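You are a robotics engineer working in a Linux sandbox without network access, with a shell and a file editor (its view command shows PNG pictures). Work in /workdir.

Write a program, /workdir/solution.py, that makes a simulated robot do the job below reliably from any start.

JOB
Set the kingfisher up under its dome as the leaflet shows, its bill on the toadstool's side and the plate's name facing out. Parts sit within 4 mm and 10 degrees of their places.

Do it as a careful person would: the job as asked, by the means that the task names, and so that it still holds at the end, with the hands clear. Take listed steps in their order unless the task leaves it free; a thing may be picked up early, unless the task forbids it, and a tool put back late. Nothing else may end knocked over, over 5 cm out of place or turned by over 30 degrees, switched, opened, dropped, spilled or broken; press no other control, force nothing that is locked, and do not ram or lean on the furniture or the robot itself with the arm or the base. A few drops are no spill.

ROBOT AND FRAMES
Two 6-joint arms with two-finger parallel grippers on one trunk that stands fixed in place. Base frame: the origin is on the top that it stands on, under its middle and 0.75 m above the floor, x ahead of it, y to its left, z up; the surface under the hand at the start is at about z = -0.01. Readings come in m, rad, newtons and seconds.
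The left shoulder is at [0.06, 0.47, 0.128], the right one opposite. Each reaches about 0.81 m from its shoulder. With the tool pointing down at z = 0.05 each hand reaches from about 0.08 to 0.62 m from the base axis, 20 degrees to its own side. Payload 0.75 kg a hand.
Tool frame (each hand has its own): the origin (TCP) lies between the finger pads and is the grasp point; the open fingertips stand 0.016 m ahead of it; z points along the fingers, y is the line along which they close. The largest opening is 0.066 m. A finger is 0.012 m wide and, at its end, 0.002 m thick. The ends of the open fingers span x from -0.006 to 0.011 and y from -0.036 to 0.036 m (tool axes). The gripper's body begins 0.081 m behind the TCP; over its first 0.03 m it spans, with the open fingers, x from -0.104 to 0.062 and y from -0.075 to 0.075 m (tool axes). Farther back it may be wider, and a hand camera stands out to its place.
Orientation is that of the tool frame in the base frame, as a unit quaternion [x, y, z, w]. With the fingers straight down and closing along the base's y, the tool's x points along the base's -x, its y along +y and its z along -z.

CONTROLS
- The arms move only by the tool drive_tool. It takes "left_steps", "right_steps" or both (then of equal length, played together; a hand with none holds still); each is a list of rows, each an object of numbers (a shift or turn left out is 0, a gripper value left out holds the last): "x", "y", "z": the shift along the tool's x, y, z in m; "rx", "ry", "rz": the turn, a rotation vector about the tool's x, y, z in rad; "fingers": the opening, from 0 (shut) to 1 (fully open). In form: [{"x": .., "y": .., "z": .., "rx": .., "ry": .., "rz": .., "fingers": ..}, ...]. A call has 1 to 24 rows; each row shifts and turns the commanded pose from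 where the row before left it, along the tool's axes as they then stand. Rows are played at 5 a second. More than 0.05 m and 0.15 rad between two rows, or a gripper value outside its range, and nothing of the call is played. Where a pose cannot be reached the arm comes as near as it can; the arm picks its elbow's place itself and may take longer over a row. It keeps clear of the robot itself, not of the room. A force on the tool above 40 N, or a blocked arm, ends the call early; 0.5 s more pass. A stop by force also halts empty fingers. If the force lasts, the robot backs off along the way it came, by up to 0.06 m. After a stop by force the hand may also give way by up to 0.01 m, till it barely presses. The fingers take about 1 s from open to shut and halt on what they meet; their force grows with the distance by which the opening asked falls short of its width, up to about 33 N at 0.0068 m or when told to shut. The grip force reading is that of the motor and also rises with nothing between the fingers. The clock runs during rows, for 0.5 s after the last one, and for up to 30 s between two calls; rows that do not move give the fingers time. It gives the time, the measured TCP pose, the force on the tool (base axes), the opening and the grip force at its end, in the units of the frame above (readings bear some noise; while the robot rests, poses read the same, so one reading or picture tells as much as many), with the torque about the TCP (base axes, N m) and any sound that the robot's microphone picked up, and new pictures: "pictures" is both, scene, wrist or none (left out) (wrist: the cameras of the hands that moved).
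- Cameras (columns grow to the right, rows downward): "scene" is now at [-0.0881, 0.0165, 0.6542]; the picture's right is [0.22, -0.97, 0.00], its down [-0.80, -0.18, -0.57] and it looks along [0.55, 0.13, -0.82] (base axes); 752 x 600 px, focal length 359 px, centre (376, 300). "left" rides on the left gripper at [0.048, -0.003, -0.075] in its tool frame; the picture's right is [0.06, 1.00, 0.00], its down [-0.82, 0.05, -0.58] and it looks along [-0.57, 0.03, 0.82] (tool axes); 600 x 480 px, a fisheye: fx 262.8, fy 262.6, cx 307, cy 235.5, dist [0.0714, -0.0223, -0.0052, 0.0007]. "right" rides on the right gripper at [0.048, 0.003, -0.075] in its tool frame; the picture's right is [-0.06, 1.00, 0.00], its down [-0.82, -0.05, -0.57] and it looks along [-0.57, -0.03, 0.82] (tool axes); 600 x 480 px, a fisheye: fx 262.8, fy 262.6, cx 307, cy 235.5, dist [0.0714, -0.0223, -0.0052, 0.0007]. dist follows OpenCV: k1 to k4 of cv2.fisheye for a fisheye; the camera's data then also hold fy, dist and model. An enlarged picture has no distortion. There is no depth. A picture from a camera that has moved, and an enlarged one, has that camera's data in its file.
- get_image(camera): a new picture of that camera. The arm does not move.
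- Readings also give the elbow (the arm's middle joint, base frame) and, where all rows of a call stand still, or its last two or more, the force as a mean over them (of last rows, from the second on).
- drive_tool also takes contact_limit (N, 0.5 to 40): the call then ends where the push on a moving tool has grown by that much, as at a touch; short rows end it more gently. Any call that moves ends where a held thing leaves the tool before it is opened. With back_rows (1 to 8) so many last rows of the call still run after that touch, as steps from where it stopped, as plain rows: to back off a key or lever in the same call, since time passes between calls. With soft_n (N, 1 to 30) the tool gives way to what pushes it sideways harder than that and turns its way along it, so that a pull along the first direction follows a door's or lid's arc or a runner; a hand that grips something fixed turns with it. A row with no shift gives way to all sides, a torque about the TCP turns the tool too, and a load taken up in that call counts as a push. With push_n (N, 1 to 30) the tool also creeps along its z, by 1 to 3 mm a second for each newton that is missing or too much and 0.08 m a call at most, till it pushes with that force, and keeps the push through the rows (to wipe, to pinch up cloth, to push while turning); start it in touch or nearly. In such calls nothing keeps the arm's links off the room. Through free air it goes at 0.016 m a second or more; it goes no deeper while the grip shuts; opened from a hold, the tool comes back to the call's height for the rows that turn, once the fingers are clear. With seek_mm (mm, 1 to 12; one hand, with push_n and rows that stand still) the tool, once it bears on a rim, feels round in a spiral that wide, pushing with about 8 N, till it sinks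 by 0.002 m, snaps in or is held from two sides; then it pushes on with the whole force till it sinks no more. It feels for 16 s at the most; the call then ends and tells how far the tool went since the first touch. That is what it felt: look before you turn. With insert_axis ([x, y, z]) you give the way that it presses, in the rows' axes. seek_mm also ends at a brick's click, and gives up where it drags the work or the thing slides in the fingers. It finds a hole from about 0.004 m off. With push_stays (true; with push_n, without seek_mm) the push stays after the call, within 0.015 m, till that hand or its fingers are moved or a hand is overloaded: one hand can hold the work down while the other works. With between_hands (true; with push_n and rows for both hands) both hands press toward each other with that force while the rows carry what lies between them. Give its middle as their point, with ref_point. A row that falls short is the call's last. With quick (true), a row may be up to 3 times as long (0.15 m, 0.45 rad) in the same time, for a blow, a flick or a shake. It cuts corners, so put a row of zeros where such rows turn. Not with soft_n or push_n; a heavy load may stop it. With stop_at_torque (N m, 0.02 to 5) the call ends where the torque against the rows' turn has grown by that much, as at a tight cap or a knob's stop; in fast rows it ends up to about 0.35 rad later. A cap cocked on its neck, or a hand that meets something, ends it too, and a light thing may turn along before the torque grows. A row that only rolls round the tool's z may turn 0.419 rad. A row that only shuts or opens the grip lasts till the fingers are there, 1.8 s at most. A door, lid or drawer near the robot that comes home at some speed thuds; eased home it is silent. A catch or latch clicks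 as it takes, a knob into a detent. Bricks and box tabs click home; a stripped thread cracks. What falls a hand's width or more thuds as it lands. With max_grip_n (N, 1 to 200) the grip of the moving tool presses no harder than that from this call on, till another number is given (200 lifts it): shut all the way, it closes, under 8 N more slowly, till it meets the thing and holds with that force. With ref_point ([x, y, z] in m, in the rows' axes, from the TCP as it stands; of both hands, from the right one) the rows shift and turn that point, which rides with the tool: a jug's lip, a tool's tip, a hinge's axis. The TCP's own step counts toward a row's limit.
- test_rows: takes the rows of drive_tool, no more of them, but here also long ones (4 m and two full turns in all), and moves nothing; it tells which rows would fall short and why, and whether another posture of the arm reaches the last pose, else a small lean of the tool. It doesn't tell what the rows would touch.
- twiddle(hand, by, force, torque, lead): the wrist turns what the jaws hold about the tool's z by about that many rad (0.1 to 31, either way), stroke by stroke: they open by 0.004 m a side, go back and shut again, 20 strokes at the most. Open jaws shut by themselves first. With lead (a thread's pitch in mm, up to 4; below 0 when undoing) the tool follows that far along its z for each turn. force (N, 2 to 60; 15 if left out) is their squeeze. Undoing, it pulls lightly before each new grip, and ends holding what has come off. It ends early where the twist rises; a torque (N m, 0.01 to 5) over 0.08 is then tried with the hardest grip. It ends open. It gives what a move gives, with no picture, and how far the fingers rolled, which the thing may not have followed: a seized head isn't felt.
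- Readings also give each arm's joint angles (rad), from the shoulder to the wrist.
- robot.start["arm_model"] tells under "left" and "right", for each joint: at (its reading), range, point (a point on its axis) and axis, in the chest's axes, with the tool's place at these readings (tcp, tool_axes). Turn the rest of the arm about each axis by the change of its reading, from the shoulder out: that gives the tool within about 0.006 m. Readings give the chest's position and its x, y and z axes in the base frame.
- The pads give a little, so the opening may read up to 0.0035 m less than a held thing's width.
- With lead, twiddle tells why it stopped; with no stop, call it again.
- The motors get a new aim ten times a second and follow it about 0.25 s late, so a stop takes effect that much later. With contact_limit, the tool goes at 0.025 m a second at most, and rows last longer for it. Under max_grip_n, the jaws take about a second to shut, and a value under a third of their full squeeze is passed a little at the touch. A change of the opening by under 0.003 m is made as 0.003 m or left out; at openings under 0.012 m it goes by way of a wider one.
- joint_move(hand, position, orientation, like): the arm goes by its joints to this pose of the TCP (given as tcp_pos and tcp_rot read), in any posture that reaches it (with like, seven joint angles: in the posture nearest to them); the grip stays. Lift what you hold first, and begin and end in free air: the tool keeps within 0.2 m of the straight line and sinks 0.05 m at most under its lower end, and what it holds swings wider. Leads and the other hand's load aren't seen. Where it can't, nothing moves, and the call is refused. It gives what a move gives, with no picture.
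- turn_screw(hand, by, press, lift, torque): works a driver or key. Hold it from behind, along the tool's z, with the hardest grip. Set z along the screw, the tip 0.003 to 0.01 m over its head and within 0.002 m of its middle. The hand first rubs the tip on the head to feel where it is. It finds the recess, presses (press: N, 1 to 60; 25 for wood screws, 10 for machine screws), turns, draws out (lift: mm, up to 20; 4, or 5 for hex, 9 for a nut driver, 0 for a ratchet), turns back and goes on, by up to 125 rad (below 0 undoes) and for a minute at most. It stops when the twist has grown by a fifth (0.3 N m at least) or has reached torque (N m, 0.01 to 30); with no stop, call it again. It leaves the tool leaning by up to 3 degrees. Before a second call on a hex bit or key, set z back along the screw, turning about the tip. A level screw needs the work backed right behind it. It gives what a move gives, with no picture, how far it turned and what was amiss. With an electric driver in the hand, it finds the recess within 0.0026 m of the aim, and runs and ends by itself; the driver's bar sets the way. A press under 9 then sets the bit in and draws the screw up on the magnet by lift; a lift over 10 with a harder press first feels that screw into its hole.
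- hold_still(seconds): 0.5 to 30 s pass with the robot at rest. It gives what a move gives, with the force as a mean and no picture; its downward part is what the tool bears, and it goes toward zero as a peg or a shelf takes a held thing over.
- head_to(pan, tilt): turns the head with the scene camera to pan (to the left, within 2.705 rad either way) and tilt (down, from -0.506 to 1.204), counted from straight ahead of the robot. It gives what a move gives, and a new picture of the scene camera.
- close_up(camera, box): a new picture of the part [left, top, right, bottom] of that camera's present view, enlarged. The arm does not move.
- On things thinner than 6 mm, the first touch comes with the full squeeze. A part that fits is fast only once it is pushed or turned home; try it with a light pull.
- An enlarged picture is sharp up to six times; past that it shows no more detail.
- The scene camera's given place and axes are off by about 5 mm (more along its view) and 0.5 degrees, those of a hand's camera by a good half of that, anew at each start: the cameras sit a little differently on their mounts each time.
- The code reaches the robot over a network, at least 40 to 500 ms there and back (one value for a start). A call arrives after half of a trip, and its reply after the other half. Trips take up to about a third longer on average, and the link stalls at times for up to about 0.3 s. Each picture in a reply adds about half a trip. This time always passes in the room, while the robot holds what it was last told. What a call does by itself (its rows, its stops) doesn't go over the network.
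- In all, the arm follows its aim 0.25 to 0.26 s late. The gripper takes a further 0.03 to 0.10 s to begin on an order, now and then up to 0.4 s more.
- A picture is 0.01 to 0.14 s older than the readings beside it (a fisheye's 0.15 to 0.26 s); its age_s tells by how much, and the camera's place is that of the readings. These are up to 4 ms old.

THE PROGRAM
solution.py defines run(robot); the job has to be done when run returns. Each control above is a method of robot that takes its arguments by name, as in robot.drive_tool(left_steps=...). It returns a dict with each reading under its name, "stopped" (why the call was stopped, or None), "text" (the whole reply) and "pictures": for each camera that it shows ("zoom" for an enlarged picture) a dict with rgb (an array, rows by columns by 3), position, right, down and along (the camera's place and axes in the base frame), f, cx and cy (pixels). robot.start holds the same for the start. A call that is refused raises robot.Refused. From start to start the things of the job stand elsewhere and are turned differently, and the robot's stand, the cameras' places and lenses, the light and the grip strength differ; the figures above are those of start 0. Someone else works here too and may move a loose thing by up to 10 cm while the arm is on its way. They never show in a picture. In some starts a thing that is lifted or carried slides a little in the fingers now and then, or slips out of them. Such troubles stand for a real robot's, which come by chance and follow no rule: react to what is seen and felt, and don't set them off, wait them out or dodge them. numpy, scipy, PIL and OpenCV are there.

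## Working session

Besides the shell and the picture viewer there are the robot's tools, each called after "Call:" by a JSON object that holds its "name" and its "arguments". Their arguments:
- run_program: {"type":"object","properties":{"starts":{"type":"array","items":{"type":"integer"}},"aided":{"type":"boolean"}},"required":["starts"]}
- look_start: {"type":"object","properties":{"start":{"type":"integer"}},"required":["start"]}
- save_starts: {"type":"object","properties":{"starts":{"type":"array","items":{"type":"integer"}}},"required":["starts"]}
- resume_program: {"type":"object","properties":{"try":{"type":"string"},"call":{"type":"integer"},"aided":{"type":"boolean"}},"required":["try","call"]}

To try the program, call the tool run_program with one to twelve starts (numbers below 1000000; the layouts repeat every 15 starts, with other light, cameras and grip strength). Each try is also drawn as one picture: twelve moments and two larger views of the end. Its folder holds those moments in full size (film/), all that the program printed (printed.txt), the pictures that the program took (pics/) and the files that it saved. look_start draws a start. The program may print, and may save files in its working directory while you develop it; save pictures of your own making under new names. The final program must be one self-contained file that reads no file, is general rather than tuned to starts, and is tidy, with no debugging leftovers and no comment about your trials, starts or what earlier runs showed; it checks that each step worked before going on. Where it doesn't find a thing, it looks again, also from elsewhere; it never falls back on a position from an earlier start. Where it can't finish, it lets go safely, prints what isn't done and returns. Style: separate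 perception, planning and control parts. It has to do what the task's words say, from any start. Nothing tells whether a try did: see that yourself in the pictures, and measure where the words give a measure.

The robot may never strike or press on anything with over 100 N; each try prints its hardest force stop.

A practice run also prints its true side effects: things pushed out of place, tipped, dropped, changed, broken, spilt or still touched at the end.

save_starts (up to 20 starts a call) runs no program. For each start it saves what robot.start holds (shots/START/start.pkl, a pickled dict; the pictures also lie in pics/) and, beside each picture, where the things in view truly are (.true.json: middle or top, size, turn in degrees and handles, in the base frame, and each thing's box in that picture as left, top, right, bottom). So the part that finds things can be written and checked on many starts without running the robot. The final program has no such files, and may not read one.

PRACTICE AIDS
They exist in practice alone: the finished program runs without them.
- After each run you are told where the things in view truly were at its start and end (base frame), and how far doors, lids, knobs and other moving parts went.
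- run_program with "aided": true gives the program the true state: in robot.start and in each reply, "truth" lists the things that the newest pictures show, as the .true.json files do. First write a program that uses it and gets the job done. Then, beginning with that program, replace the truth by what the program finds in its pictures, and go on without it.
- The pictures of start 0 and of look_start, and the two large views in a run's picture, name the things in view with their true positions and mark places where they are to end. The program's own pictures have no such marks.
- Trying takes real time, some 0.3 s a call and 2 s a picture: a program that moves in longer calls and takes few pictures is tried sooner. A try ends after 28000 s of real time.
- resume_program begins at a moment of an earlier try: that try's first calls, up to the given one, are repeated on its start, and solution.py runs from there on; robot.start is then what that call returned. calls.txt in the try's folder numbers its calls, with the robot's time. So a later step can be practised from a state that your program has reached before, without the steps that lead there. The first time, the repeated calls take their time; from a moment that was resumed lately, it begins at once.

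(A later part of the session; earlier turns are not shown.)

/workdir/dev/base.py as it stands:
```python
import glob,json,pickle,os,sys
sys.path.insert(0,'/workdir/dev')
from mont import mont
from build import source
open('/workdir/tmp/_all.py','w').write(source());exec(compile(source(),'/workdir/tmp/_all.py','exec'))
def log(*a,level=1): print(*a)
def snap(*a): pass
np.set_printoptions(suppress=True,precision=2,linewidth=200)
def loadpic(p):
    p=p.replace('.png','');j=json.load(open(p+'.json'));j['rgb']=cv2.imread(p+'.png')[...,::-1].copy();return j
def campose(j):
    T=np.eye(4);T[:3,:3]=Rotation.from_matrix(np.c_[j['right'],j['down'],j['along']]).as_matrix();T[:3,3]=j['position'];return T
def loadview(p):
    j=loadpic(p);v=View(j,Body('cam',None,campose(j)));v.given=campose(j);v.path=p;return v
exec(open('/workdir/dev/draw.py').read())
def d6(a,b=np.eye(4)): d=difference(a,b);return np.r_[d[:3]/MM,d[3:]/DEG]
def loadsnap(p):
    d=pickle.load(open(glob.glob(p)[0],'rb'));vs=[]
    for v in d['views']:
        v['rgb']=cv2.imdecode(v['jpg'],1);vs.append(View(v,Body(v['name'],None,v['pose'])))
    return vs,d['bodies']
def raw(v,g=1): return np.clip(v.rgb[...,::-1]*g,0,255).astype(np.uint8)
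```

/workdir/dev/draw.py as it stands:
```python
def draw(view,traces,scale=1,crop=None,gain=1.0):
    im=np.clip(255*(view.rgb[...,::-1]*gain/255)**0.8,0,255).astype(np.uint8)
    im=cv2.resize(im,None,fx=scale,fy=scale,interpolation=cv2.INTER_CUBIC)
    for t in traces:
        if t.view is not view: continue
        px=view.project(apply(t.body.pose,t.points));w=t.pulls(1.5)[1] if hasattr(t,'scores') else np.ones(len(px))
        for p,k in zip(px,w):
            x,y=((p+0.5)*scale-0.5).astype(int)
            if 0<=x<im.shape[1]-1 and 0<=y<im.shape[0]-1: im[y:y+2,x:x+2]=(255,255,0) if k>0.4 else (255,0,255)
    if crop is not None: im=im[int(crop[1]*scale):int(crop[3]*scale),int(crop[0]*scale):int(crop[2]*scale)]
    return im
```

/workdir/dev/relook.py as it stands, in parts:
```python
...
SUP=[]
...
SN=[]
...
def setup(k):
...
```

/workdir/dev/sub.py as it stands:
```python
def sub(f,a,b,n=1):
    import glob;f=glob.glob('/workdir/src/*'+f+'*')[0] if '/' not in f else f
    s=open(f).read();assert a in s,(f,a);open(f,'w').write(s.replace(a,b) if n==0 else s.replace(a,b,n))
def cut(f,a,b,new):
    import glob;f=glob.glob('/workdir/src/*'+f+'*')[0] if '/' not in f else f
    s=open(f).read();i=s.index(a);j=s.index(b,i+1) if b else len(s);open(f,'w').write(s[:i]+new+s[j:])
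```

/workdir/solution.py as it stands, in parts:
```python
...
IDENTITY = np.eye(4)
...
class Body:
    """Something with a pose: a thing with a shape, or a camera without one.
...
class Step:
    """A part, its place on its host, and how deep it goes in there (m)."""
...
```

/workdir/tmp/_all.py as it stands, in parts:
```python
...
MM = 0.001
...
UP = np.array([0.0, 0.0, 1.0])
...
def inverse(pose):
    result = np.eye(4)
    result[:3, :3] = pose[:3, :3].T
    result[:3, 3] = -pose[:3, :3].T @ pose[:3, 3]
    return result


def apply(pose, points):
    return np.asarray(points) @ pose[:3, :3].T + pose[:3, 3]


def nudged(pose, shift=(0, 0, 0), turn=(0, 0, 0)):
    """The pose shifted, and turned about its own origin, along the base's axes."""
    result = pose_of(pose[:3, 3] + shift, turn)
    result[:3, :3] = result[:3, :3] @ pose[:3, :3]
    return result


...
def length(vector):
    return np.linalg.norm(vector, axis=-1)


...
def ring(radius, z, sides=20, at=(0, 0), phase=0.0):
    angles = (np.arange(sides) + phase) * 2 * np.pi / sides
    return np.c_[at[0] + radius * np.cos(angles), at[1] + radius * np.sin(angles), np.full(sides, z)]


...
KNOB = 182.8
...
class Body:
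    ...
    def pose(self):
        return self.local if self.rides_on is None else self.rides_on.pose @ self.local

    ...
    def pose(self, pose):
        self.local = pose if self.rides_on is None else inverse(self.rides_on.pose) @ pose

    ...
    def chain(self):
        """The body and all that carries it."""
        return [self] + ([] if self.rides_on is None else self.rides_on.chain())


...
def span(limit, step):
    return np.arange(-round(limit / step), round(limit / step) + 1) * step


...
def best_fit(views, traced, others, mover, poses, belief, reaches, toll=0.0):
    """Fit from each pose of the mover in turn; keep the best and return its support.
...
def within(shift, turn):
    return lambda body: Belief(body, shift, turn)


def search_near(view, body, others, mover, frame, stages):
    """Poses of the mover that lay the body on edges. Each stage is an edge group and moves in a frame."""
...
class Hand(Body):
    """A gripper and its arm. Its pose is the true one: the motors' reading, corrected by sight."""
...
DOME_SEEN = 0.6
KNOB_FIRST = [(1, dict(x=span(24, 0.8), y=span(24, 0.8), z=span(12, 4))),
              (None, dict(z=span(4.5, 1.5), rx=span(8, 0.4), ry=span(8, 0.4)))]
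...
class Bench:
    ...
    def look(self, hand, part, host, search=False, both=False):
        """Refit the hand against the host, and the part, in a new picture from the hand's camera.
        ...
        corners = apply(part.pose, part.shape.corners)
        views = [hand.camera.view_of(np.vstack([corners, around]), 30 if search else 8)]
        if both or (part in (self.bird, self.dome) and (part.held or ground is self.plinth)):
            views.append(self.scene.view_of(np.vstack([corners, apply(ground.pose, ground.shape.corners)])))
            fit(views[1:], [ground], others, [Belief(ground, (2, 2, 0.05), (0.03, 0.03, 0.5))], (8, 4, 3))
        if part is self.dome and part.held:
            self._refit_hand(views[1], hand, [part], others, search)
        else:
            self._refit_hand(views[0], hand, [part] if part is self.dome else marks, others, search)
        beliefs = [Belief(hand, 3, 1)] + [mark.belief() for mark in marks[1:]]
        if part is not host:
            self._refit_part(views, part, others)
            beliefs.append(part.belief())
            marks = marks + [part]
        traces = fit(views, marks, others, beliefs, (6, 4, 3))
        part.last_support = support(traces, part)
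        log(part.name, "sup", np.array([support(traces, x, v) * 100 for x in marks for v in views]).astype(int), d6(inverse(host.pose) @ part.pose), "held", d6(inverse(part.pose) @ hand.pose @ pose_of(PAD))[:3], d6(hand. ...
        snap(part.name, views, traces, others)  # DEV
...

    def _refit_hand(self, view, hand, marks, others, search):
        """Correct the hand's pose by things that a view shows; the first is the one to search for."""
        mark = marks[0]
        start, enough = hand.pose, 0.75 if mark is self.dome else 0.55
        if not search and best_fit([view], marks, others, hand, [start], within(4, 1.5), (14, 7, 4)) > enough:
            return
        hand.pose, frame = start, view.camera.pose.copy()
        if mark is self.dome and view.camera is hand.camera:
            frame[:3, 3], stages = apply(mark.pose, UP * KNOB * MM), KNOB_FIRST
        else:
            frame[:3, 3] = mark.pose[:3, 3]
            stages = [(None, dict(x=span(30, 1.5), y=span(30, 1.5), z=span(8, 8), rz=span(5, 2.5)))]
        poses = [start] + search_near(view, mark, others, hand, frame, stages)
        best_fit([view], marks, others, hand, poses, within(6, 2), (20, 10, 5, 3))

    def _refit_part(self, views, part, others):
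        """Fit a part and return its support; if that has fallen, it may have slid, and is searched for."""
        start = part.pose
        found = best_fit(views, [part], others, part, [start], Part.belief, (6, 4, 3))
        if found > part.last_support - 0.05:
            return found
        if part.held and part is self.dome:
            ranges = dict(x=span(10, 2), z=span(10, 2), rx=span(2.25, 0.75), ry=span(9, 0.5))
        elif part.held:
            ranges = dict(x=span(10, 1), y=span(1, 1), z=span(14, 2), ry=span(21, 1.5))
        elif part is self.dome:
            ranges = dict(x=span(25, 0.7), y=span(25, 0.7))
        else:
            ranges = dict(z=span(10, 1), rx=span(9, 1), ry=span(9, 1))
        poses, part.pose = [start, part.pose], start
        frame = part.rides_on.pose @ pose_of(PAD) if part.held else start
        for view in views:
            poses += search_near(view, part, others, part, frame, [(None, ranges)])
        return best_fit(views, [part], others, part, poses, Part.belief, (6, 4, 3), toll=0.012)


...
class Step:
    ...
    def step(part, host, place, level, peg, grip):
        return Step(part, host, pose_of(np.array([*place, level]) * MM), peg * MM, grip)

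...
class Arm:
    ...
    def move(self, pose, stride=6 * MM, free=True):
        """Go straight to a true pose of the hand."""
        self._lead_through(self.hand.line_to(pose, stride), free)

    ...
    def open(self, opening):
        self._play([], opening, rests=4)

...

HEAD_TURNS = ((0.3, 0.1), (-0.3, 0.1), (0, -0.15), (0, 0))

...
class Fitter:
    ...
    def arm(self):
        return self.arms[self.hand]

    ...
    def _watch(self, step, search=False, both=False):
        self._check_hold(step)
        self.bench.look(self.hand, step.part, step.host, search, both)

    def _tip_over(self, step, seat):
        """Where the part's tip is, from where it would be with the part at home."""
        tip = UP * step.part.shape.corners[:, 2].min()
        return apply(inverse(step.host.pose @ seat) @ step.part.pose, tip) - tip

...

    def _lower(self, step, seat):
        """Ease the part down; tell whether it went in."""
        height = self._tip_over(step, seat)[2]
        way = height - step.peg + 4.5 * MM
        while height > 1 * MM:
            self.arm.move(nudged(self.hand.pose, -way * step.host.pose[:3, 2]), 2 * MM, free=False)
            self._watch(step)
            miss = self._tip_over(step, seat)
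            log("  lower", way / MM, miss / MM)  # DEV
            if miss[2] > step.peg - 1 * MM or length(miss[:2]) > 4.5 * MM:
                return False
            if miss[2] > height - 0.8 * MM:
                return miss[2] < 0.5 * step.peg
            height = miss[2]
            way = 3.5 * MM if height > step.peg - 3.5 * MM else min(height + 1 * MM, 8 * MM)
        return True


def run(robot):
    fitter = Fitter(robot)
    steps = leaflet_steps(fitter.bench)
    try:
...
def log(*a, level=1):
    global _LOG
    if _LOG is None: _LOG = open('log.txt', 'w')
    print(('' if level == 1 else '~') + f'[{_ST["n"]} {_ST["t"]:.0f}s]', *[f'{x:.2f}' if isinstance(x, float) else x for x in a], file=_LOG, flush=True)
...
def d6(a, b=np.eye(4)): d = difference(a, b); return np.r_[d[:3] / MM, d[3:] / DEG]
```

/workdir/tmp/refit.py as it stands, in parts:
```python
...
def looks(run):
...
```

```bash
cd /workdir && cat > dev/stuck <<'EOF'
#!/usr/bin/env python3
# the line-ups and lowerings of the steps that took more than one try
import sys,re,glob
for d in sorted(sum((glob.glob(f'/workdir/runs/{p}*') for p in sys.argv[1:]),[])):
    cur=[];name='';last=''
    for l in open(d+'/log.txt'):
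        if l[0]=='~' or '] ' not in l: continue
        t=re.sub(r'\s+',' ',l.split('] ',1)[1].strip()).replace('[ ','[').replace(' ]',']')
        if t.startswith('grip'): name=t.split()[1];cur=[]
        elif t.startswith('line 2.5'): last=t[t.index('['):]
        elif t.startswith('lower'):
            if last: cur.append('|'+last); last=''
            cur.append(('s' if 'side' in t else '')+t[t.index('['):t.index(']')+1])
        elif t.startswith('RESULT'):
            if sum(c[0]=='|' for c in cur)>1 or any(c[0]=='s' for c in cur): print(d[-11:],name,''.join(cur).replace('. ',' ').replace('.]',']')[:330])
EOF
chmod +x dev/stuck; dev/stuck 023 024
```

```text
023_start17 plate |[-0.3 0 12.1][1.9 -0.2 6.8][1.6 0.2 6.3]|[-0 -0.3 11.9][2.4 -0.8 8.1]|[0.1 0.1 11.8][0.4 0.7 5.2][-0.6 0.4 -0.2]
023_start19 plate |[-0.1 -0.3 10.7][2.7 -0.5 8.6]|[0.8 -0.1 11.3][2.9 1.9 8]|[-0.2 0.4 10.7][0.9 0.6 7.8][1 0.3 -0.2]
023_start20 bulrush |[0.5 0.4 16.7][0.4 2.9 15.1]|[0.3 -0 17.5][0.4 -0.6 10.7][0.3 -0.5 2.3][0.3 -0 0.2]
023_start20 dome |[0.3 -0.5 9.6][1.8 -0.4 6.6]|[-0.3 -0.1 9.7][-0.1 -0.9 3.6][0.5 -1.6 0.7]
023_start21 bulrush |[0.3 -0.8 17.8][3.2 1.8 15.1]|[-0.6 -0.4 15.8][1.4 1.9 14.9]|[-0.2 0 17.1][0.8 0.5 13.3][0.4 -0.4 11.6][0.4 0.1 8.1][0.1 -0.1 1.9][-0.1 -0.2 0.4]
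023_start21 plate |[-0 0.2 11][4.4 0.6 8.2]|[-0.1 0.8 11.5][0.2 0.7 5.6][-0.1 0.9 3.1][-0.7 2.2 -0.1]
023_start23 dome |[-0.1 -0.2 9.3][1.3 -2 7.7]|[0.5 -0.7 8.6][0.6 -1.3 4.2][0.8 -1.3 2.2][1.4 -1 0.5]
023_start24 plate |[0.2 0.1 8.2][-1 1.3 8.3]|[0.8 -0.1 11.3][-0.7 1.6 3.6][-1.7 2 1.8][0.9 2.2 1.6]
024_start19 bulrush |[0.1 0.6 18.8][-0.5 1.2 14.2]|[0.4 0.3 17.8][0.1 -0.5 9.5][0 0.2 1.7][-0.1 -0 0.5]
024_start19 plate |[0 -0 10.4][-0.3 1.1 6.6][-0.4 1.4 6.2]|[0.1 -0.2 11.7][-0.5 0.9 6.3][-1 1.3 3.2][-0.4 1.5 -0.2]
024_start24 plate |[0.2 0.2 10.9][0.3 0.8 5.9][-0 1.1 5.8]|[0.6 0.2 11.8][2.3 0 7.1][2.3 0.1 7]|[-0.5 0.6 11.3][0.7 0.9 5.9][0.1 1.1 5.7]|[0.1 0.1 11.4][1.6 1.6 6.6][1.3 1.9 6.4]|[0.1 -0.4 12.3][0.2 0.5 5.6][-0.2 0.8 5.3]|[0.3 0.6 10.9][0.6 1.7 6.5][0.5 1.9 6.2]|[-0 0.1 11.6][0.1 0.2 6.1][-0.3 0.5 5.7]|[0.1 -0.2 11.7][-1.1 0.9 3.7][-1.1 1.3 -1.2]
024_start24 dome |[0.5 0 10.4][-0.4 -0.3 4][-1.7 -0.8 4.7]|[0.7 -0.4 11.1][0.6 -0.8 9.2]|[0.5 0.6 9.4][-0.3 0.8 2.3][-1.2 1.1 2.8]
024_start25 stump |[0 0.5 17][0.8 1 13.7][0.5 0.9 13.6]|[-0.1 -0.1 18][-0.2 -0.3 11][-0.2 0 2.6][0.1 0.2 0.3]
024_start25 bulrush |[-0.5 0.1 16.5][-0.5 5.1 16]|[-0 0.1 17][0 -0.8 10.9][0 -0.9 2.8][0 -0.7 0.6]
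024_start25 dome |[0.3 -0.4 9][2.3 -0.5 7.3]|[0.7 0.3 9.4][1.9 -1.8 7.4]|[-0.2 -0.3 10.1][-0.3 -0.4 2.9][-0.1 -1.1 0.9]
024_start27 plate |[0.5 -0.1 11.1][1.4 -0.7 7.1][1.9 -0.3 6.5]|[0.4 -0.6 11.9][-0.6 -0.7 7.2][0.4 0.4 5.1][0.7 0.3 1.2][0.9 0.2 0.7]
024_start29 toadstool |[-0.3 0.4 16.3][0.2 0.8 11.8][0.2 0.5 11.9]|[-0.3 -0.2 17.2][0.2 0.1 10.6][0.2 0.2 3][0.4 0 0.2]
024_start29 plate |[0 0.6 11.2][0.6 1 5.9][-0.1 2.7 5.7]|[0.2 0.2 11.8][0.4 -0 6.4][-0.2 -0.3 4.2][0.1 1.5 -0.3]
024_start29 dome |[-0 -0.3 10.2][2 -1.1 7]|[-0.8 -0.1 9.5][0.7 0.3 3.4][0.4 0 1]
024_start30 stump |[0.3 0.3 18.2][0.8 0.1 13][0.6 0.2 12.9]|[-0.5 0.5 17.6][0.1 -0.2 10.6][-0.2 -0.5 3.4][-0.5 -0.3 0.2]
```

```bash
cd /workdir && cat dev/rl dev/relook.py dev/sub.py; cat dev/build.py; ls dev
```

```text
#!/bin/bash
# dev/rl names1 names2 : two replays side by side
export OMP_NUM_THREADS=1 OPENBLAS_NUM_THREADS=1; RUNS=${RUNS:-"021 023_start1 023_start20 023_start21 023_start22 023_start23"}
for n in "$@"; do (python3 dev/relook.py $n $RUNS 2>&1 | tail -3 | sed 's/  */ /g' | cut -c1-260) & done; wait
"""relook.py names runs... : repeat Bench.look on saved views from disturbed hand poses"""
import sys,time;sys.path[:0]=['/workdir/tmp','/workdir/dev']
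from refit import *
SUP=[]
base.log=lambda *a,level=1:SUP.append(a[2]) if a[1]=='sup' else SN.append(a[1]*100) if a[0]=='seen' else None
SN=[]
class R: start=pickle.load(open('/workdir/shots/0/start.pkl','rb'))
Hand.force=np.zeros(3);B=Bench(R);STEPS=leaflet_steps(B)
for s in STEPS: s.part.homes[s.host]=s.seat
def setup(k):
    vs,bl=loadsnap(f"{k['run']}/snap/{k['call']:04d}_*.pkl");hand=B.hands[vs[0].camera.name=='right'];bodies=B.things()+B.robot_bodies();Ps=dict(zip(bodies,(p for _,p in bl)))
    for h in B.hands: h.reading.pose=Ps[h];h.local=IDENTITY
    for b in bodies:
        if b in B.things(): b.rides_on=None
        b.pose=Ps[b]
    part=min((b for b in B.things() if b.name==k['name']),key=lambda b:length(apply(b.pose,b.shape.corners[b.shape.corners[:,2].argmax()])-apply(hand.pose,PAD+UP*.045*(k['kind']=='done'))))
    for s in STEPS:
        p=s.part;d={h:length((h.pose@m-p.pose)[:2,3]) for h,m in p.homes.items() if h is not None};h=min(d,key=d.get)
        if p is B.dome and d[h]>.05: h=None;p.homes[None]=p.pose
        elif p.shape.lathed: p.homes[h]=upright(p.homes[h][:3,3],yaw_of(inverse(h.pose)@p.pose))
        p.ride_on(hand if p is part and k['held'] else h)
        if p is part: host=h or p
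    for v,c in zip(vs,(hand.camera,B.scene)): c.pose=v.camera.pose;v.camera=c;c.view_of=lambda *a,v=v:v
    part.last_support=.6
    return vs,hand,part,host
def tipof(part,host): tip=UP*part.shape.corners[:,2].min();return (apply(inverse(host.pose@part.homes[host])@part.pose,tip)-tip)/MM
if __name__=='__main__':
  rng=np.random.default_rng(0)
  for name in sys.argv[1].split(','):
    S=[];Z=[];U=[];bad=[];t0=time.time()
    for i,k in enumerate(k for k in ALL(*sys.argv[2:]) if k['name']==name and k['held'] and k['kind']!='lift'):
        if k['kind']!='in' and i%int(os.environ.get('EVERY',3)): continue
        o=[]
        for j in range(3):
            vs,hand,part,host=setup(k);hand.pose=nudged(hand.pose,rng.normal(0,.0013,3)*(j>0),rng.normal(0,.008,3)*(j>0))
            try: B.look(hand,part,host,both=len(vs)>1)
            except Failure: pass
            o.append(tipof(part,host));U.append(SN[-1])
        S.append(np.ptp(o,axis=0))
        if S[-1].max()>2: bad.append(f"{k['run'][5:].replace('start','')}:{k['call']}")
        if k['kind']=='in': Z.append(o[0])
    print(name,len(S),'spread50',np.median(S,0),'90',np.percentile(S,90,axis=0),'sup',np.percentile(U,[0,10,50]),'in',np.mean(Z,0),np.std(Z,0),round(time.time()-t0),'s bad',len(bad),*bad[:6])
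def sub(f,a,b,n=1):
    import glob;f=glob.glob('/workdir/src/*'+f+'*')[0] if '/' not in f else f
    s=open(f).read();assert a in s,(f,a);open(f,'w').write(s.replace(a,b) if n==0 else s.replace(a,b,n))
def cut(f,a,b,new):
    import glob;f=glob.glob('/workdir/src/*'+f+'*')[0] if '/' not in f else f
    s=open(f).read();i=s.index(a);j=s.index(b,i+1) if b else len(s);open(f,'w').write(s[:i]+new+s[j:])
import glob,re,sys
def source(dev=True):
    s=''.join(open(f).read() for f in sorted(glob.glob('/workdir/src/*.py')))
    s=re.sub(r'\{\{\w+=([-\d.]+)\}\}',r'\1',s)
    if not dev: return ''.join(l for l in s.splitlines(True) if not l.rstrip().endswith('# DEV')).rstrip()+'\n'
    return s+'\n'+open('/workdir/dev/draw.py').read()+open('/workdir/dev/devlog.py').read()
if __name__=='__main__':
    a=sys.argv[1:]
    if a==['final']: s=source(False)
    else: s=source()+''.join(open(f).read() for f in a)+'\n_run=run\ndef run(robot): _run(Spy(robot))\n'
    open('/workdir/solution.py','w').write(s);compile(s,'solution.py','exec')
base.py
build.py
devlog.py
draw.py
exlib.py
exp1.py
exp2.py
exp3.py
exp4.py
exp5.py
hl.py
ins
kin0.py
lg
mock.py
mont.py
pm.py
relook.py
rl
slides
sm
sn.py
stuck
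sub.py
```

```bash
cd /workdir && cat tmp/refit.py | head -50; cat dev/mock.py
```

```text
import sys;sys.path.insert(0,'dev')
from pm import *
import pm
SH.update({'groundwork block':SH['gblock'],'bird block':SH['bblock'],'leaflet':leaflet_shape()})
def looks(run):
    L=[l for l in open(run+'/log.txt') if l[0]!='~'];out=[]
    for i,l in enumerate(L):
        if ' sup ' in l:
            t=l.split('] ',1)[1];n=t.split(' sup')[0];op=float(re.search(r'\] ([\d.]+) \[',t)[1]);W=dict(stump=28.6,bulrush=12,toadstool=22.7,bird=22,plate=45,dome=27).get(n,0)
            nx=L[i+1] if i+1<len(L) else '';z=float(re.findall(r'\[([^\]]*)\]',t)[1].split()[2])
            out.append(dict(run=run,call=int(l[1:].split()[0]),name=n,held=op<W+4,kind='line' if 'line 2.5' in nx else 'done' if 'RESULT' in nx and 'True' in nx else 'lower' if 'lower' in nx else '',z=z))
    for a,b in zip(out,out[1:]):
        if b['held'] and not a['held']: a['kind']='grip';b['kind']='lift'
        if b['kind']=='done': a['kind']='in'
    return out
def load(k):
    vs,bl=loadsnap(f"{k['run']}/snap/{k['call']:04d}_*.pkl");B=mkbodies(bl);hand=[b for b in B if b.name==vs[0].camera.name][0]
    part=min((b for b in B if b.name==k['name']),key=lambda b:length(apply(b.pose,b.shape.corners[b.shape.corners[:,2].argmax()])-apply(hand.pose,PAD+UP*.045*(k['kind']=='done'))))
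    vs[0].camera.ride_on(hand);return vs,B,part,hand
ALL=lambda *rs:[k for r in rs for d in sorted(glob.glob(f'runs/{r}*')) for k in looks(d)]
if __name__=='__main__':
  for name in sys.argv[1].split(','):
    obs=[];bel=[];seen=set()
    for k in ALL('017','021'):
        if k['name']!=name or k['kind'] not in('grip','done','line') or (k['run'],k['kind']) in seen: continue
        seen.add((k['run'],k['kind']));vs,B,part,hand=load(k);part.make=MK[name]
        oth=[b for b in B if b is not part and length((b.pose-part.pose)[:3,3])<.35]
        obs+=[(v,[part],oth) for v in vs]
        if k['kind']=='line': bel.append(Belief(part,1,2,pose_of(part.shape.centre)))
        else:
            host=min((b for b in B if b.name in(('stump',) if name=='bird' and k['kind']=='done' else ('plinth',) if k['kind']=='done' else ('bird block',) if name in('stump','bird','plate') else ('groundwork block',))),key=lambda b:0)
            loc=inverse(host.pose)@part.pose;loc[2,3]=(32 if host.name=='stump' else -7 if name=='plate' and k['kind']=='done' else 0)*MM;part.pose=host.pose@loc
            bel.append(Belief(part,(.15,.15,.3),(1,2 if name=='bird' else 1,1),pose_of(-UP*3*MM)))
    keys=keys_of(name);print(name,len(obs),', '.join(f'{k}={P[k]:g}' for k in keys))
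    tr=shapefit(obs,bel,P,keys,(6,4,3,3),sig=.5);print(support(tr))
    if len(sys.argv)>2: writeback(keys)
"""Offline stand-in for the robot: renders the program's own models. usage: mock.py layout [event...]
events: move:NAME:call:dx:dy   drop:NAME:nthcall[:yaw]   slide:NAME:nthcall:mm   jam:NAME"""
import sys,time;sys.path.insert(0,'/workdir/dev')
import base
from base import *
def rgb_of(c):
    if c is None: return np.array([35.,33,28])
    b,r,bl=np.mean(COLOURS[c],1)
    if c=='hole': b=2.6
    if c=='finger': b=3.6
    if c=='ebony': b=3.85
    if c=='brass': b,bl=4.6,-1.2
    if c=='wood': bl=-.5
    g=b-(r+bl)/3;return np.clip(np.exp([g+r,g,g+bl])-10,0,255)
class Mock:
    class Refused(Exception): pass
    def __init__(s,n,events):
        s.start=pickle.load(open(f'/workdir/shots/{n}/start.pkl','rb'));s.n=0;s.ev=[e.split(':') for e in events];s.rng=np.random.default_rng(n)
        for p in s.start['pictures'].values(): p['real']=p['rgb']
        T={t['name']:t for k in (n,n+15,n+30) for f in glob.glob(f'/workdir/shots/{k}/pics/*.true.json') for t in json.load(open(f))['things']}
        B=s.B=Bench(s);v=View(s.start['pictures']['scene'],B.scene,B.scene.gains)
        P=lambda k,z:upright((*T[k]['centre'][:2],z),T[k]['yaw']*DEG)
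        B.plinth.pose=P('mossy plinth',.02) if 'mossy plinth' in T else upright((*TopView(v,.015).matches(plinth_pattern,.095,[0])[0][:2,3],.02),(-130 if n==8 else -90)*DEG)
        B.blocks[0].pose=P('groundwork block',.014);B.blocks[1].pose=P('bird block',.014);B.dome.pose=P('knobbed dome',-.01)
        B.leaflet.pose=TopView(v,-.01).matches(leaflet_pattern,.27,np.arange(0,360,4)*DEG)[0]
        for p in s.start['pictures'].values(): p['rgb']=np.zeros_like(p['rgb'])
        s.steps=leaflet_steps(B);s.cmd={h:h.reading.pose for h in B.hands};s.cams={c.name:c for c in [B.scene]+[h.camera for h in B.hands]};s.head0=B.scene.pose;s.since=0
        for h in B.hands: h.local=pose_of(s.rng.normal(0,.005,3),s.rng.normal(0,.015,3))
    def setq(s,h,q,opening):
        a=np.insert((q-h.kinematics.zero)*h.kinematics.signs,2,0);h.note({h.name+'_joint angles':a,h.name+'_tcp_pos':h.kinematics.tool(q)[:3,3],h.name+'_opening':opening})
    def reply(s,stopped=None,**k):
        s.n+=1
        for e in s.ev:
            if e[0]=='move' and int(e[2])==s.n:
                b=next(b for b in s.B.things() if b.name.startswith(e[1]));b.pose=nudged(b.pose,(float(e[3])*MM,float(e[4])*MM,0));print('** moved',b.name)
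        r=dict(stopped=stopped,text='',t=0,**k)
        for h in s.B.hands: r.update({h.name+'_joint angles':h.angles,h.name+'_tcp_pos':h.reading.pose[:3,3],h.name+'_opening':h.opening,h.name+'_contact_force':[0,0,0]})
        return r
    def fall(s,p,yaw=None):
        for host,home in list(p.homes.items())+[(t.host,t.seat) for t in s.steps if t.part.name==p.name]:
            if host is None: continue
            off=inverse(host.pose@home)@p.pose
            if length(off[:2,3])<3*MM and off[2,3]<12*MM and lean_of(off)<.2: p.rides_on,p.local=host,home@upright((0,0,0),np.pi*round(yaw_of(off)/np.pi));return
        p.ride_on(None)
        if p in s.B.blocks or p is s.B.dome: p.pose=upright((*p.pose[:2,3],.014 if p is not s.B.dome else -.01),yaw_of(p.pose));return
        rests=base.resting_poses(p.shape) if hasattr(base,'resting_poses') else [pose_of(UP*.015,(0,1.5,0))]
        at=np.r_[p.pose[:2,3],-.01];on=length((at-s.B.plinth.pose[:3,3])[:2])<.05;at[2]+=.03*on
        p.pose=upright(at,s.rng.uniform(0,6.28) if yaw is None else float(yaw)*DEG)@rests[s.rng.integers(len(rests))]
        for k in range(3000):
            if min(gap(Body('',p.shape,raised(p.pose,.002)),o) for o in s.B.things() if o is not p)>(.001 if on else .012): break
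            p.local=p.local.copy();p.local[:2,3]=at[:2]+s.rng.normal(0,min(.005+k*.0005,.02 if on else 1),2)
        print('** lies',p.name,d6(p.pose))
    def drive_tool(s,left_steps=None,right_steps=None,**k):
        h=s.B.hands[right_steps is not None];rows=left_steps or right_steps;assert 0<len(rows)<=24
        held=[p for p in s.B.things() if p.rides_on is h]
        for r in rows:
            m=[r.get(a,0) for a in 'x y z rx ry rz'.split()]
            if length(m[:3])>.05 or length(m[3:])>.15: raise s.Refused('row too long')
        for r in rows:
            m=[r.get(a,0) for a in 'x y z rx ry rz'.split()];s.cmd[h]=s.cmd[h]@pose_of(m[:3],m[3:]);mid,half=Arm._friction(h,h.joints);c=h.kinematics.joints(s.cmd[h])-mid
            o=h.opening
            if 'fingers' in r:
                o=r['fingers']*FULL_OPENING
                if o==0:
                    pad=apply(h.pose,PAD)
                    for p in s.B.blocks+[s.B.dome]+s.B.parts:
                        line=apply(inverse(p.pose)@h.pose,grid([-.002,0,.0025,.005,.007],span(.033,.0002),[0,.005,.009,.0125,.0155]).reshape(-1,3));ins=np.any([x.distance(line)<0 for x in p.shape.solids],0)
                        if ins.any():
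                            y=apply(inverse(h.pose)@p.pose,line[ins])[:,1];o=np.ptp(y)-.0007;p.pose=nudged(p.pose,-h.pose[:3,1]*(y.max()+y.min())/2);p.ride_on(h);s.since*=p in held;break
                elif held: s.fall(held.pop())
            s.setq(h,np.clip(h.joints,c-half,c+half),o)
        for p in held:
            s.since+=1
            for e in s.ev:
                if e[0]=='jam' and p.name.startswith(e[1]) and length((p.pose-s.B.plinth.pose)[:3,3])<.08 and p.pose[2,3]<.034: return s.reply('force')
                if e[0] in('drop','slide') and p.name.startswith(e[1]) and int(e[2])==s.since:
                    s.ev.remove(e);print('**',e)
                    if e[0]=='slide': p.pose=raised(p.pose,-float(e[3])*MM);break
                    s.fall(p,*e[3:]);s.setq(h,h.joints,0.);return s.reply('the held thing left the tool')
        return s.reply()
    def joint_move(s,hand,position,orientation,like):
        h=s.B.hands[hand=='right'];s.cmd[h]=pose_of(position,Rotation.from_quat(orientation).as_rotvec());q=h.kinematics.joints(s.cmd[h]);s.setq(h,q-Arm._friction(h,q)[0],h.opening);return s.reply()
    def test_rows(s,**k): return s.reply()
    def render(s,cam,f,cx,cy,w,h):
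        im=np.empty((h,w,3),np.uint8);im[:]=TABLE_RGB;v=View(dict(rgb=im[:2,:2],f=f,cx=cx,cy=cy),cam);eye=cam.pose[:3,3];items=[]
        def poly(pts): return np.clip(v.project(pts)*16,-3e5,3e5).astype(np.int32)
        for b in s.B.things()+s.B.robot_bodies():
            if b is cam.rides_on or (cam.rides_on and b.name in('upper arm','forearm')): continue
            low=b in(s.B.plinth,*s.B.blocks);T=b.pose;stands=b.rides_on is not None and b in s.B.parts and not b.held
            for i,x in enumerate(b.shape.solids+b.shape.holes):
                if stands and x.corners[:,2].max()<.0005: continue
                P=apply(T,x.corners)
                if apply(inverse(cam.pose),P)[:,2].min()<.003: continue
                d=length(P.mean(0)-eye)-.02*isinstance(x,Hole)
                items.append((10-.1*i if low else d,b,x,P))
        for _,b,x,P in sorted(items,key=lambda t:-t[0]):
            hull=cv2.convexHull(poly(P));c=x.colour or('cap' if b.name=='toadstool' else None)
            if isinstance(x,GlassRim): cv2.polylines(im,[poly(P)],True,(135,150,125),max(1,int(.0025*f/length(P[0]-eye))-1),cv2.LINE_AA,4)
            elif b.shape.clear: o=im.copy();cv2.fillConvexPoly(o,hull,(200,215,200),cv2.LINE_AA,4);im=cv2.addWeighted(im,.88,o,.12,0)
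            else:
                cv2.fillConvexPoly(im,hull,rgb_of(c).tolist(),cv2.LINE_AA,4)
                if b in s.B.blocks: cv2.fillConvexPoly(im,cv2.convexHull(poly(P[x.corners[:,2]>-.001])),(rgb_of(c)*1.4).tolist(),cv2.LINE_AA,4)
        T=cam.pose;return dict(rgb=im+s.rng.normal(0,1.5,im.shape).astype(np.float32).clip(0),f=f,cx=cx,cy=cy,position=T[:3,3],right=T[:3,0],down=T[:3,1],along=T[:3,2])
    def get_image(s,camera):
        c=s.cams[camera];L=c.lens;return s.reply(pictures={camera:s.render(c,L['f'],L['cx'],L['cy'],*c.size)})
    def head_to(s,pan,tilt):
        p0,t0=s.start['head pan, tilt'];s.B.scene.pose=nudged(s.head0@pose_of(turn=(t0-tilt,0,0)),turn=UP*(pan-p0));return s.get_image('scene')
    def close_up(s,camera,box):
        c=s.cams[camera];L=c.lens;u=(grid(np.linspace(box[0],box[2],3),np.linspace(box[1],box[3],3)).reshape(-1,2)-(L['cx'],L['cy']))/L['f']
        if camera!='scene': u=unit(u)*np.tan(np.minimum(length(u)*.96,1.05))[:,None];u=u[1::2]
        lo,hi=u.min(0),u.max(0);f=min(c.size/(hi-lo));w,h=((hi-lo)*f).astype(int)
        return s.reply(pictures={'zoom':s.render(c,f,*(-lo*f),w,h)})
if __name__=='__main__':
    import shutil;d=f'/workdir/runs/m{os.environ.get("M",0)}_mock';shutil.rmtree(d,ignore_errors=True);os.makedirs(d);os.chdir(d)
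    exec(open('/workdir/dev/devlog.py').read(),base.__dict__)
    base.SEEN=.25;m=Mock(int(sys.argv[1]),sys.argv[2:]);t0=time.time();only=os.environ.get('ONLY')
    if only:
        full=base.leaflet_steps;first,last=int(only[0]),int(only[-1])
        def part_of(B):
            S=full(B)
            for t in S[:first]: t.part.stand_on(t.host,t.seat)
            return S[first:last+1]
        part_of(m.B);base.leaflet_steps=part_of
    base.run(base.Spy(m));print([int(t.part.rides_on is t.host) for t in m.steps],m.n,'calls',round(time.time()-t0),'s');sys.stdout.flush();os.system('/workdir/dev/sm '+os.path.basename(d))
```

```bash
cd /workdir && cat > tmp/srch.py <<'EOF'
import sys;sys.path[:0]=['/workdir/dev']
from relook import *
rng=np.random.default_rng(1);Hand.is_far_off=lambda s:False
n=bad=0;t0=time.time();out=[]
for d in sorted(sum((glob.glob(f'runs/{r}*') for r in sys.argv[1:]),[])):
    K=looks(d)
    for a,k in zip([None]+K,K):
        if k['held'] or k['name'] in('dome','bird block') or not(a is None or a['kind']=='done'): continue
        o=[]
        for j in range(3):
            vs,hand,part,host=setup(k);hand.pose=nudged(hand.pose,rng.normal(0,1,3)*(.009,.009,.003)*(j>0),rng.normal(0,.012,3)*(j>0))
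            try: B.look(hand,part,host,search=True);o.append((SN[-1],apply(inverse(hand.pose)@host.pose,part.homes[host][:3,3])/MM))
            except Failure: o.append((0,np.zeros(3)))
        best=max(o,key=lambda x:x[0])[1];b=sum(length(x[1]-best)>4 for x in o);n+=3;bad+=b
        if b: out.append(f"{d[-2:]}:{k['call']}{k['name'][:3]}"+str([int(x[0]) for x in o]))
print(n,bad,round(time.time()-t0),out)
EOF
export OMP_NUM_THREADS=1 OPENBLAS_NUM_THREADS=1
python3 tmp/srch.py 024 > tmp/o1.txt 2>&1 &
sleep 20
python3 - <<'EOF'
import sys;sys.path.insert(0,'dev')
from sub import *
sub('45_','''            self._refit_hand(views[0], hand, [part] if part is self.dome else marks, others, search)
''','''            standing = [part] if ground in part.chain()[1:] else []
            self._refit_hand(views[0], hand, [part] if part is self.dome else marks + standing, others, search)
''')
cut('45_','    def _refit_hand(','    def _refit_part(','''    def _refit_hand(self, view, hand, marks, others, search):
        """Correct the hand's pose by things that a view shows; where they fit badly, search for each."""
        start, enough = hand.pose, 0.75 if self.dome in marks else 0.55
        if not search and best_fit([view], marks, others, hand, [start], within(4, 1.5), (14, 7, 4)) > enough:
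            return
        hand.pose, poses = start, [start]
        for mark in marks:
            frame = view.camera.pose.copy()
            if mark is self.dome and view.camera is hand.camera:
                frame[:3, 3], stages = apply(mark.pose, UP * KNOB * MM), KNOB_FIRST
            else:
                frame[:3, 3], stages = mark.pose[:3, 3], ACROSS_THE_VIEW
            poses += search_near(view, mark, others, hand, frame, stages)
        best_fit([view], marks, others, hand, poses, within(6, 2), (20, 10, 5, 3))

''')
sub('45_','KNOB_FIRST = [','ACROSS_THE_VIEW = [(None, dict(x=span(30, 1.5), y=span(30, 1.5), z=span(8, 8), rz=span(5, 2.5)))]\nKNOB_FIRST = [')
cut('70_','    def _lower(','\n\ndef run(','''    def _lower(self, step, seat):
        """Ease the part down, and sideways in turn where it sticks on the hole's bevel; tell whether it went in."""
        miss, sides = self._tip_over(step, seat), None
        way = -UP * (miss[2] - step.peg + BEVEL)
        while miss[2] > 1 * MM:
            self.arm.move(nudged(self.hand.pose, (step.host.pose @ seat)[:3, :3] @ way), 2 * MM, free=False)
            self._watch(step)
            before, miss = miss[2], self._tip_over(step, seat)
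            log("  lower", miss / MM, "side" if length(way[:2]) > 1.95 * MM else "", way / MM)  # DEV
            if miss[2] > step.peg - 1 * MM or length(miss[:2]) > 4.5 * MM:
                return False
            if miss[2] < before - 0.8 * MM:
                on_bevel = miss[2] > step.peg - BEVEL + 1 * MM
                way = -np.r_[miss[:2], 3.5 * MM] if on_bevel else -UP * min(miss[2] + 1 * MM, 8 * MM)
            elif miss[2] < 0.5 * step.peg or sides == []:
                return miss[2] < 0.5 * step.peg
            else:
                sides = sides or sorted(ring(2 * MM, -2.5 * MM, 4), key=lambda side: -side @ miss)
                way = sides.pop()
        return True
''')
sub('70_','HEAD_TURNS =','BEVEL = 4.5 * MM\nHEAD_TURNS =')
EOF
python3 tmp/srch.py 024 > tmp/o2.txt 2>&1; wait; tail -3 tmp/o1.txt tmp/o2.txt; grep -n "def ring" -A6 src/*
```

```text
src/20_shapes.py:114:def ring(radius, z, sides=20, at=(0, 0), phase=0.0):
src/20_shapes.py-115-    angles = (np.arange(sides) + phase) * 2 * np.pi / sides
src/20_shapes.py-116-    return np.c_[at[0] + radius * np.cos(angles), at[1] + radius * np.sin(angles), np.full(sides, z)]
src/20_shapes.py-117-
src/20_shapes.py-118-
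src/20_shapes.py-119-def turned(profile, colour=None, creases=False, **ring_options):
src/20_shapes.py-120-    """A solid of revolution from (radius, height) pairs."""tail: option used in invalid context -- 3
```

```bash
cd /workdir && tail -n 3 tmp/o1.txt tmp/o2.txt | cut -c1-700
```

```text
==> tmp/o1.txt <==
141 0 97 []

==> tmp/o2.txt <==
141 0 206 []
```

```bash
cd /workdir && W=190 dev/lg 024_start29 198 222 | head -12; cat > tmp/s2.py <<'EOF'
import sys;sys.path[:0]=['/workdir/dev']
from relook import *
Hand.is_far_off=lambda s:False
for k in looks('runs/024_start29'):
    if 200<=k['call']<=205:
        vs,hand,part,host=setup(k);B.look(hand,part,host,search=True);print(k['call'],SN[-1],SUP[-1],d6(hand.local))
EOF
python3 tmp/s2.py
```

```text
198 bird sup [77 85 79 77 77 71 51 71] [-0.3 -0 32.8 -0.5 -5.6 -0.2] held [-26.8 -0.3 101.6] [3.1 1.7 -8 -0.3 3.4 1.9] 31.50 [0 -1 -5]
198 RESULT bird True [-0.3 -0 0.8 -0.5 -5.6 -0.2]
200 REPLY test_rows {'every row is in reach': ''}
200 grip plate left 12.00 0.13 [-47.2 1.3 129.8 17.5 43.5 -75.3] tilt 10.00
204 plate sup [56 37] [75 0.2 2.2 -3.6 -0.5 0.2] held [22.9 8.5 160] [-22.4 -18 -3.2 -3 1 1.4] 65.40 [5 -4 1]
204 FAILURE the bird block is not where it was
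209 plinth [335.9 148.5 36 0.5 0.1 -90.9] [('plinth', 0.88), ('stump', 0.73), ('bulrush', 0.73), ('bulrush', 0.68), ('toadstool', 0.71), ('bird', 0.69)]
210 groundwork block [431.4 384.8 31.8 0.7 -0.1 -126.4] [('groundwork block', 0.89)]
211 bird block [239.7 383.3 30.1 0.8 -0.1 -75.9] [('bird block', 0.89), ('plate', 0.83)]
211 leaflet [546.7 239.4 4.9 -0 0 -88.4]
212 shows dome None 0.85 [283.8 -52.3 4.2 0.2 -0.8 -0]
213 shows plate bird block 0.87 [257.9 310.6 29.4 0.7 0.6 -75.5]
204 86.40482605125274 [85 78] [ 8.13 20.06 -3.69 -0.11 -2.62 -0.1 ]
```

```bash
cd /workdir && export OMP_NUM_THREADS=1 OPENBLAS_NUM_THREADS=1; M=0 ONLY=45 python3 dev/mock.py 3 2>&1 | tail -n 4; python3 - <<'EOF'
import sys;sys.path.insert(0,'/workdir/dev')
from base import *
import base
base.log=lambda *a,**k:print(*a)
class F(Fitter):
    def __init__(s): s.m=np.array([.3,.8,11.])*MM;s.hand=Body('h',None)
    arm=property(lambda s:s)
    def move(s,p,*a,**k):
        s.m=s.m+p[:3,3];s.m[2]=max(s.m[2],5.8*MM if s.m[0]>-.001 else 0)
    def _watch(s,*a): pass
    def _tip_over(s,*a): return s.m.copy()
print(F()._lower(Step(None,Body('p',None),IDENTITY,9*MM,None),IDENTITY))
EOF
python3 dev/build.py && cp solution.py tmp/sol_025.py
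```

```text
The kingfisher stands under its dome.
[1, 1, 1, 1, 1, 1, 0] 78 calls 23 s
== m0_mock
 | 9 bird l12 #0.23 t-10 lvvv+ | 49 plate l12 #0.14 t10 lvv+
  lower [0.3 0.8 5.8]  [-0.  -0.  -6.5]
  lower [0.  0.  5.8]  [-0.3 -0.8 -3.5]
  lower [-0.  -2.   5.8] side [-0.  -2.  -2.5]
  lower [-2.  -2.   3.3] side [-2.   0.  -2.5]
  lower [-2. -2.  0.]  [-0.  -0.  -4.3]
True
```

```bash
cd /workdir && python3 - <<'EOF'
import sys;sys.path.insert(0,'dev')
from sub import *
cut('70_','    def _lower(','\n\ndef run(','''    def _lower(self, step, seat):
        """Ease the part down, toward each side in turn where it sticks on the hole's bevel; tell whether it is in."""
        miss, sides = self._tip_over(step, seat), list(ring(1.8 * MM, 0, 4))
        way = -UP * (miss[2] - step.peg + 4.5 * MM)
        while miss[2] > 1 * MM:
            self.arm.move(nudged(self.hand.pose, (step.host.pose @ seat)[:3, :3] @ way), 2 * MM, free=False)
            self._watch(step)
            before, miss = miss[2], self._tip_over(step, seat)
            log("  lower", miss / MM, "side" if way[2] == -2.5 * MM else "", way / MM)  # DEV
            if miss[2] > step.peg - 1 * MM or length(miss[:2]) > 4.5 * MM:
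                return False
            if miss[2] < before - 0.8 * MM:
                on_bevel = miss[2] > step.peg - 3.5 * MM
                way = -np.r_[miss[:2], 3.5 * MM] if on_bevel else -UP * min(miss[2] + 1 * MM, 8 * MM)
            elif miss[2] < 0.5 * step.peg or not sides:
                return miss[2] < 0.5 * step.peg
            else:
                way = sides.pop(np.argmin(np.dot(sides, miss))) - np.r_[miss[:2], 2.5 * MM]
        return True
''')
sub('70_','BEVEL = 4.5 * MM\n','')
EOF
python3 - <<'EOF'
import sys;sys.path.insert(0,'/workdir/dev')
from base import *
import base
base.log=lambda *a,**k:print(*a)
class F(Fitter):
    def __init__(s): s.m=np.array([.3,.8,11.])*MM;s.hand=Body('h',None)
    arm=property(lambda s:s)
    def move(s,p,*a,**k):
        s.m=s.m+p[:3,3];s.m[2]=max(s.m[2],5.8*MM if s.m[0]>-.01 else 0)
    def _watch(s,*a): pass
    def _tip_over(s,*a): return s.m.copy()
print(F()._lower(Step(None,Body('p',None),IDENTITY,9*MM,None),IDENTITY))
EOF
python3 dev/build.py && cp solution.py tmp/sol_025.py
```

```text
  lower [0.3 0.8 5.8]  [-0.  -0.  -6.5]
  lower [0.  0.  5.8]  [-0.3 -0.8 -3.5]
  lower [1.8 0.  5.8] side [ 1.8  0.  -2.5]
  lower [-1.8  0.   5.8] side [-3.6  0.  -2.5]
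  lower [-0.  -1.8  5.8] side [ 1.8 -1.8 -2.5]
  lower [0.  1.8 5.8] side [ 0.   3.6 -2.5]
False
```

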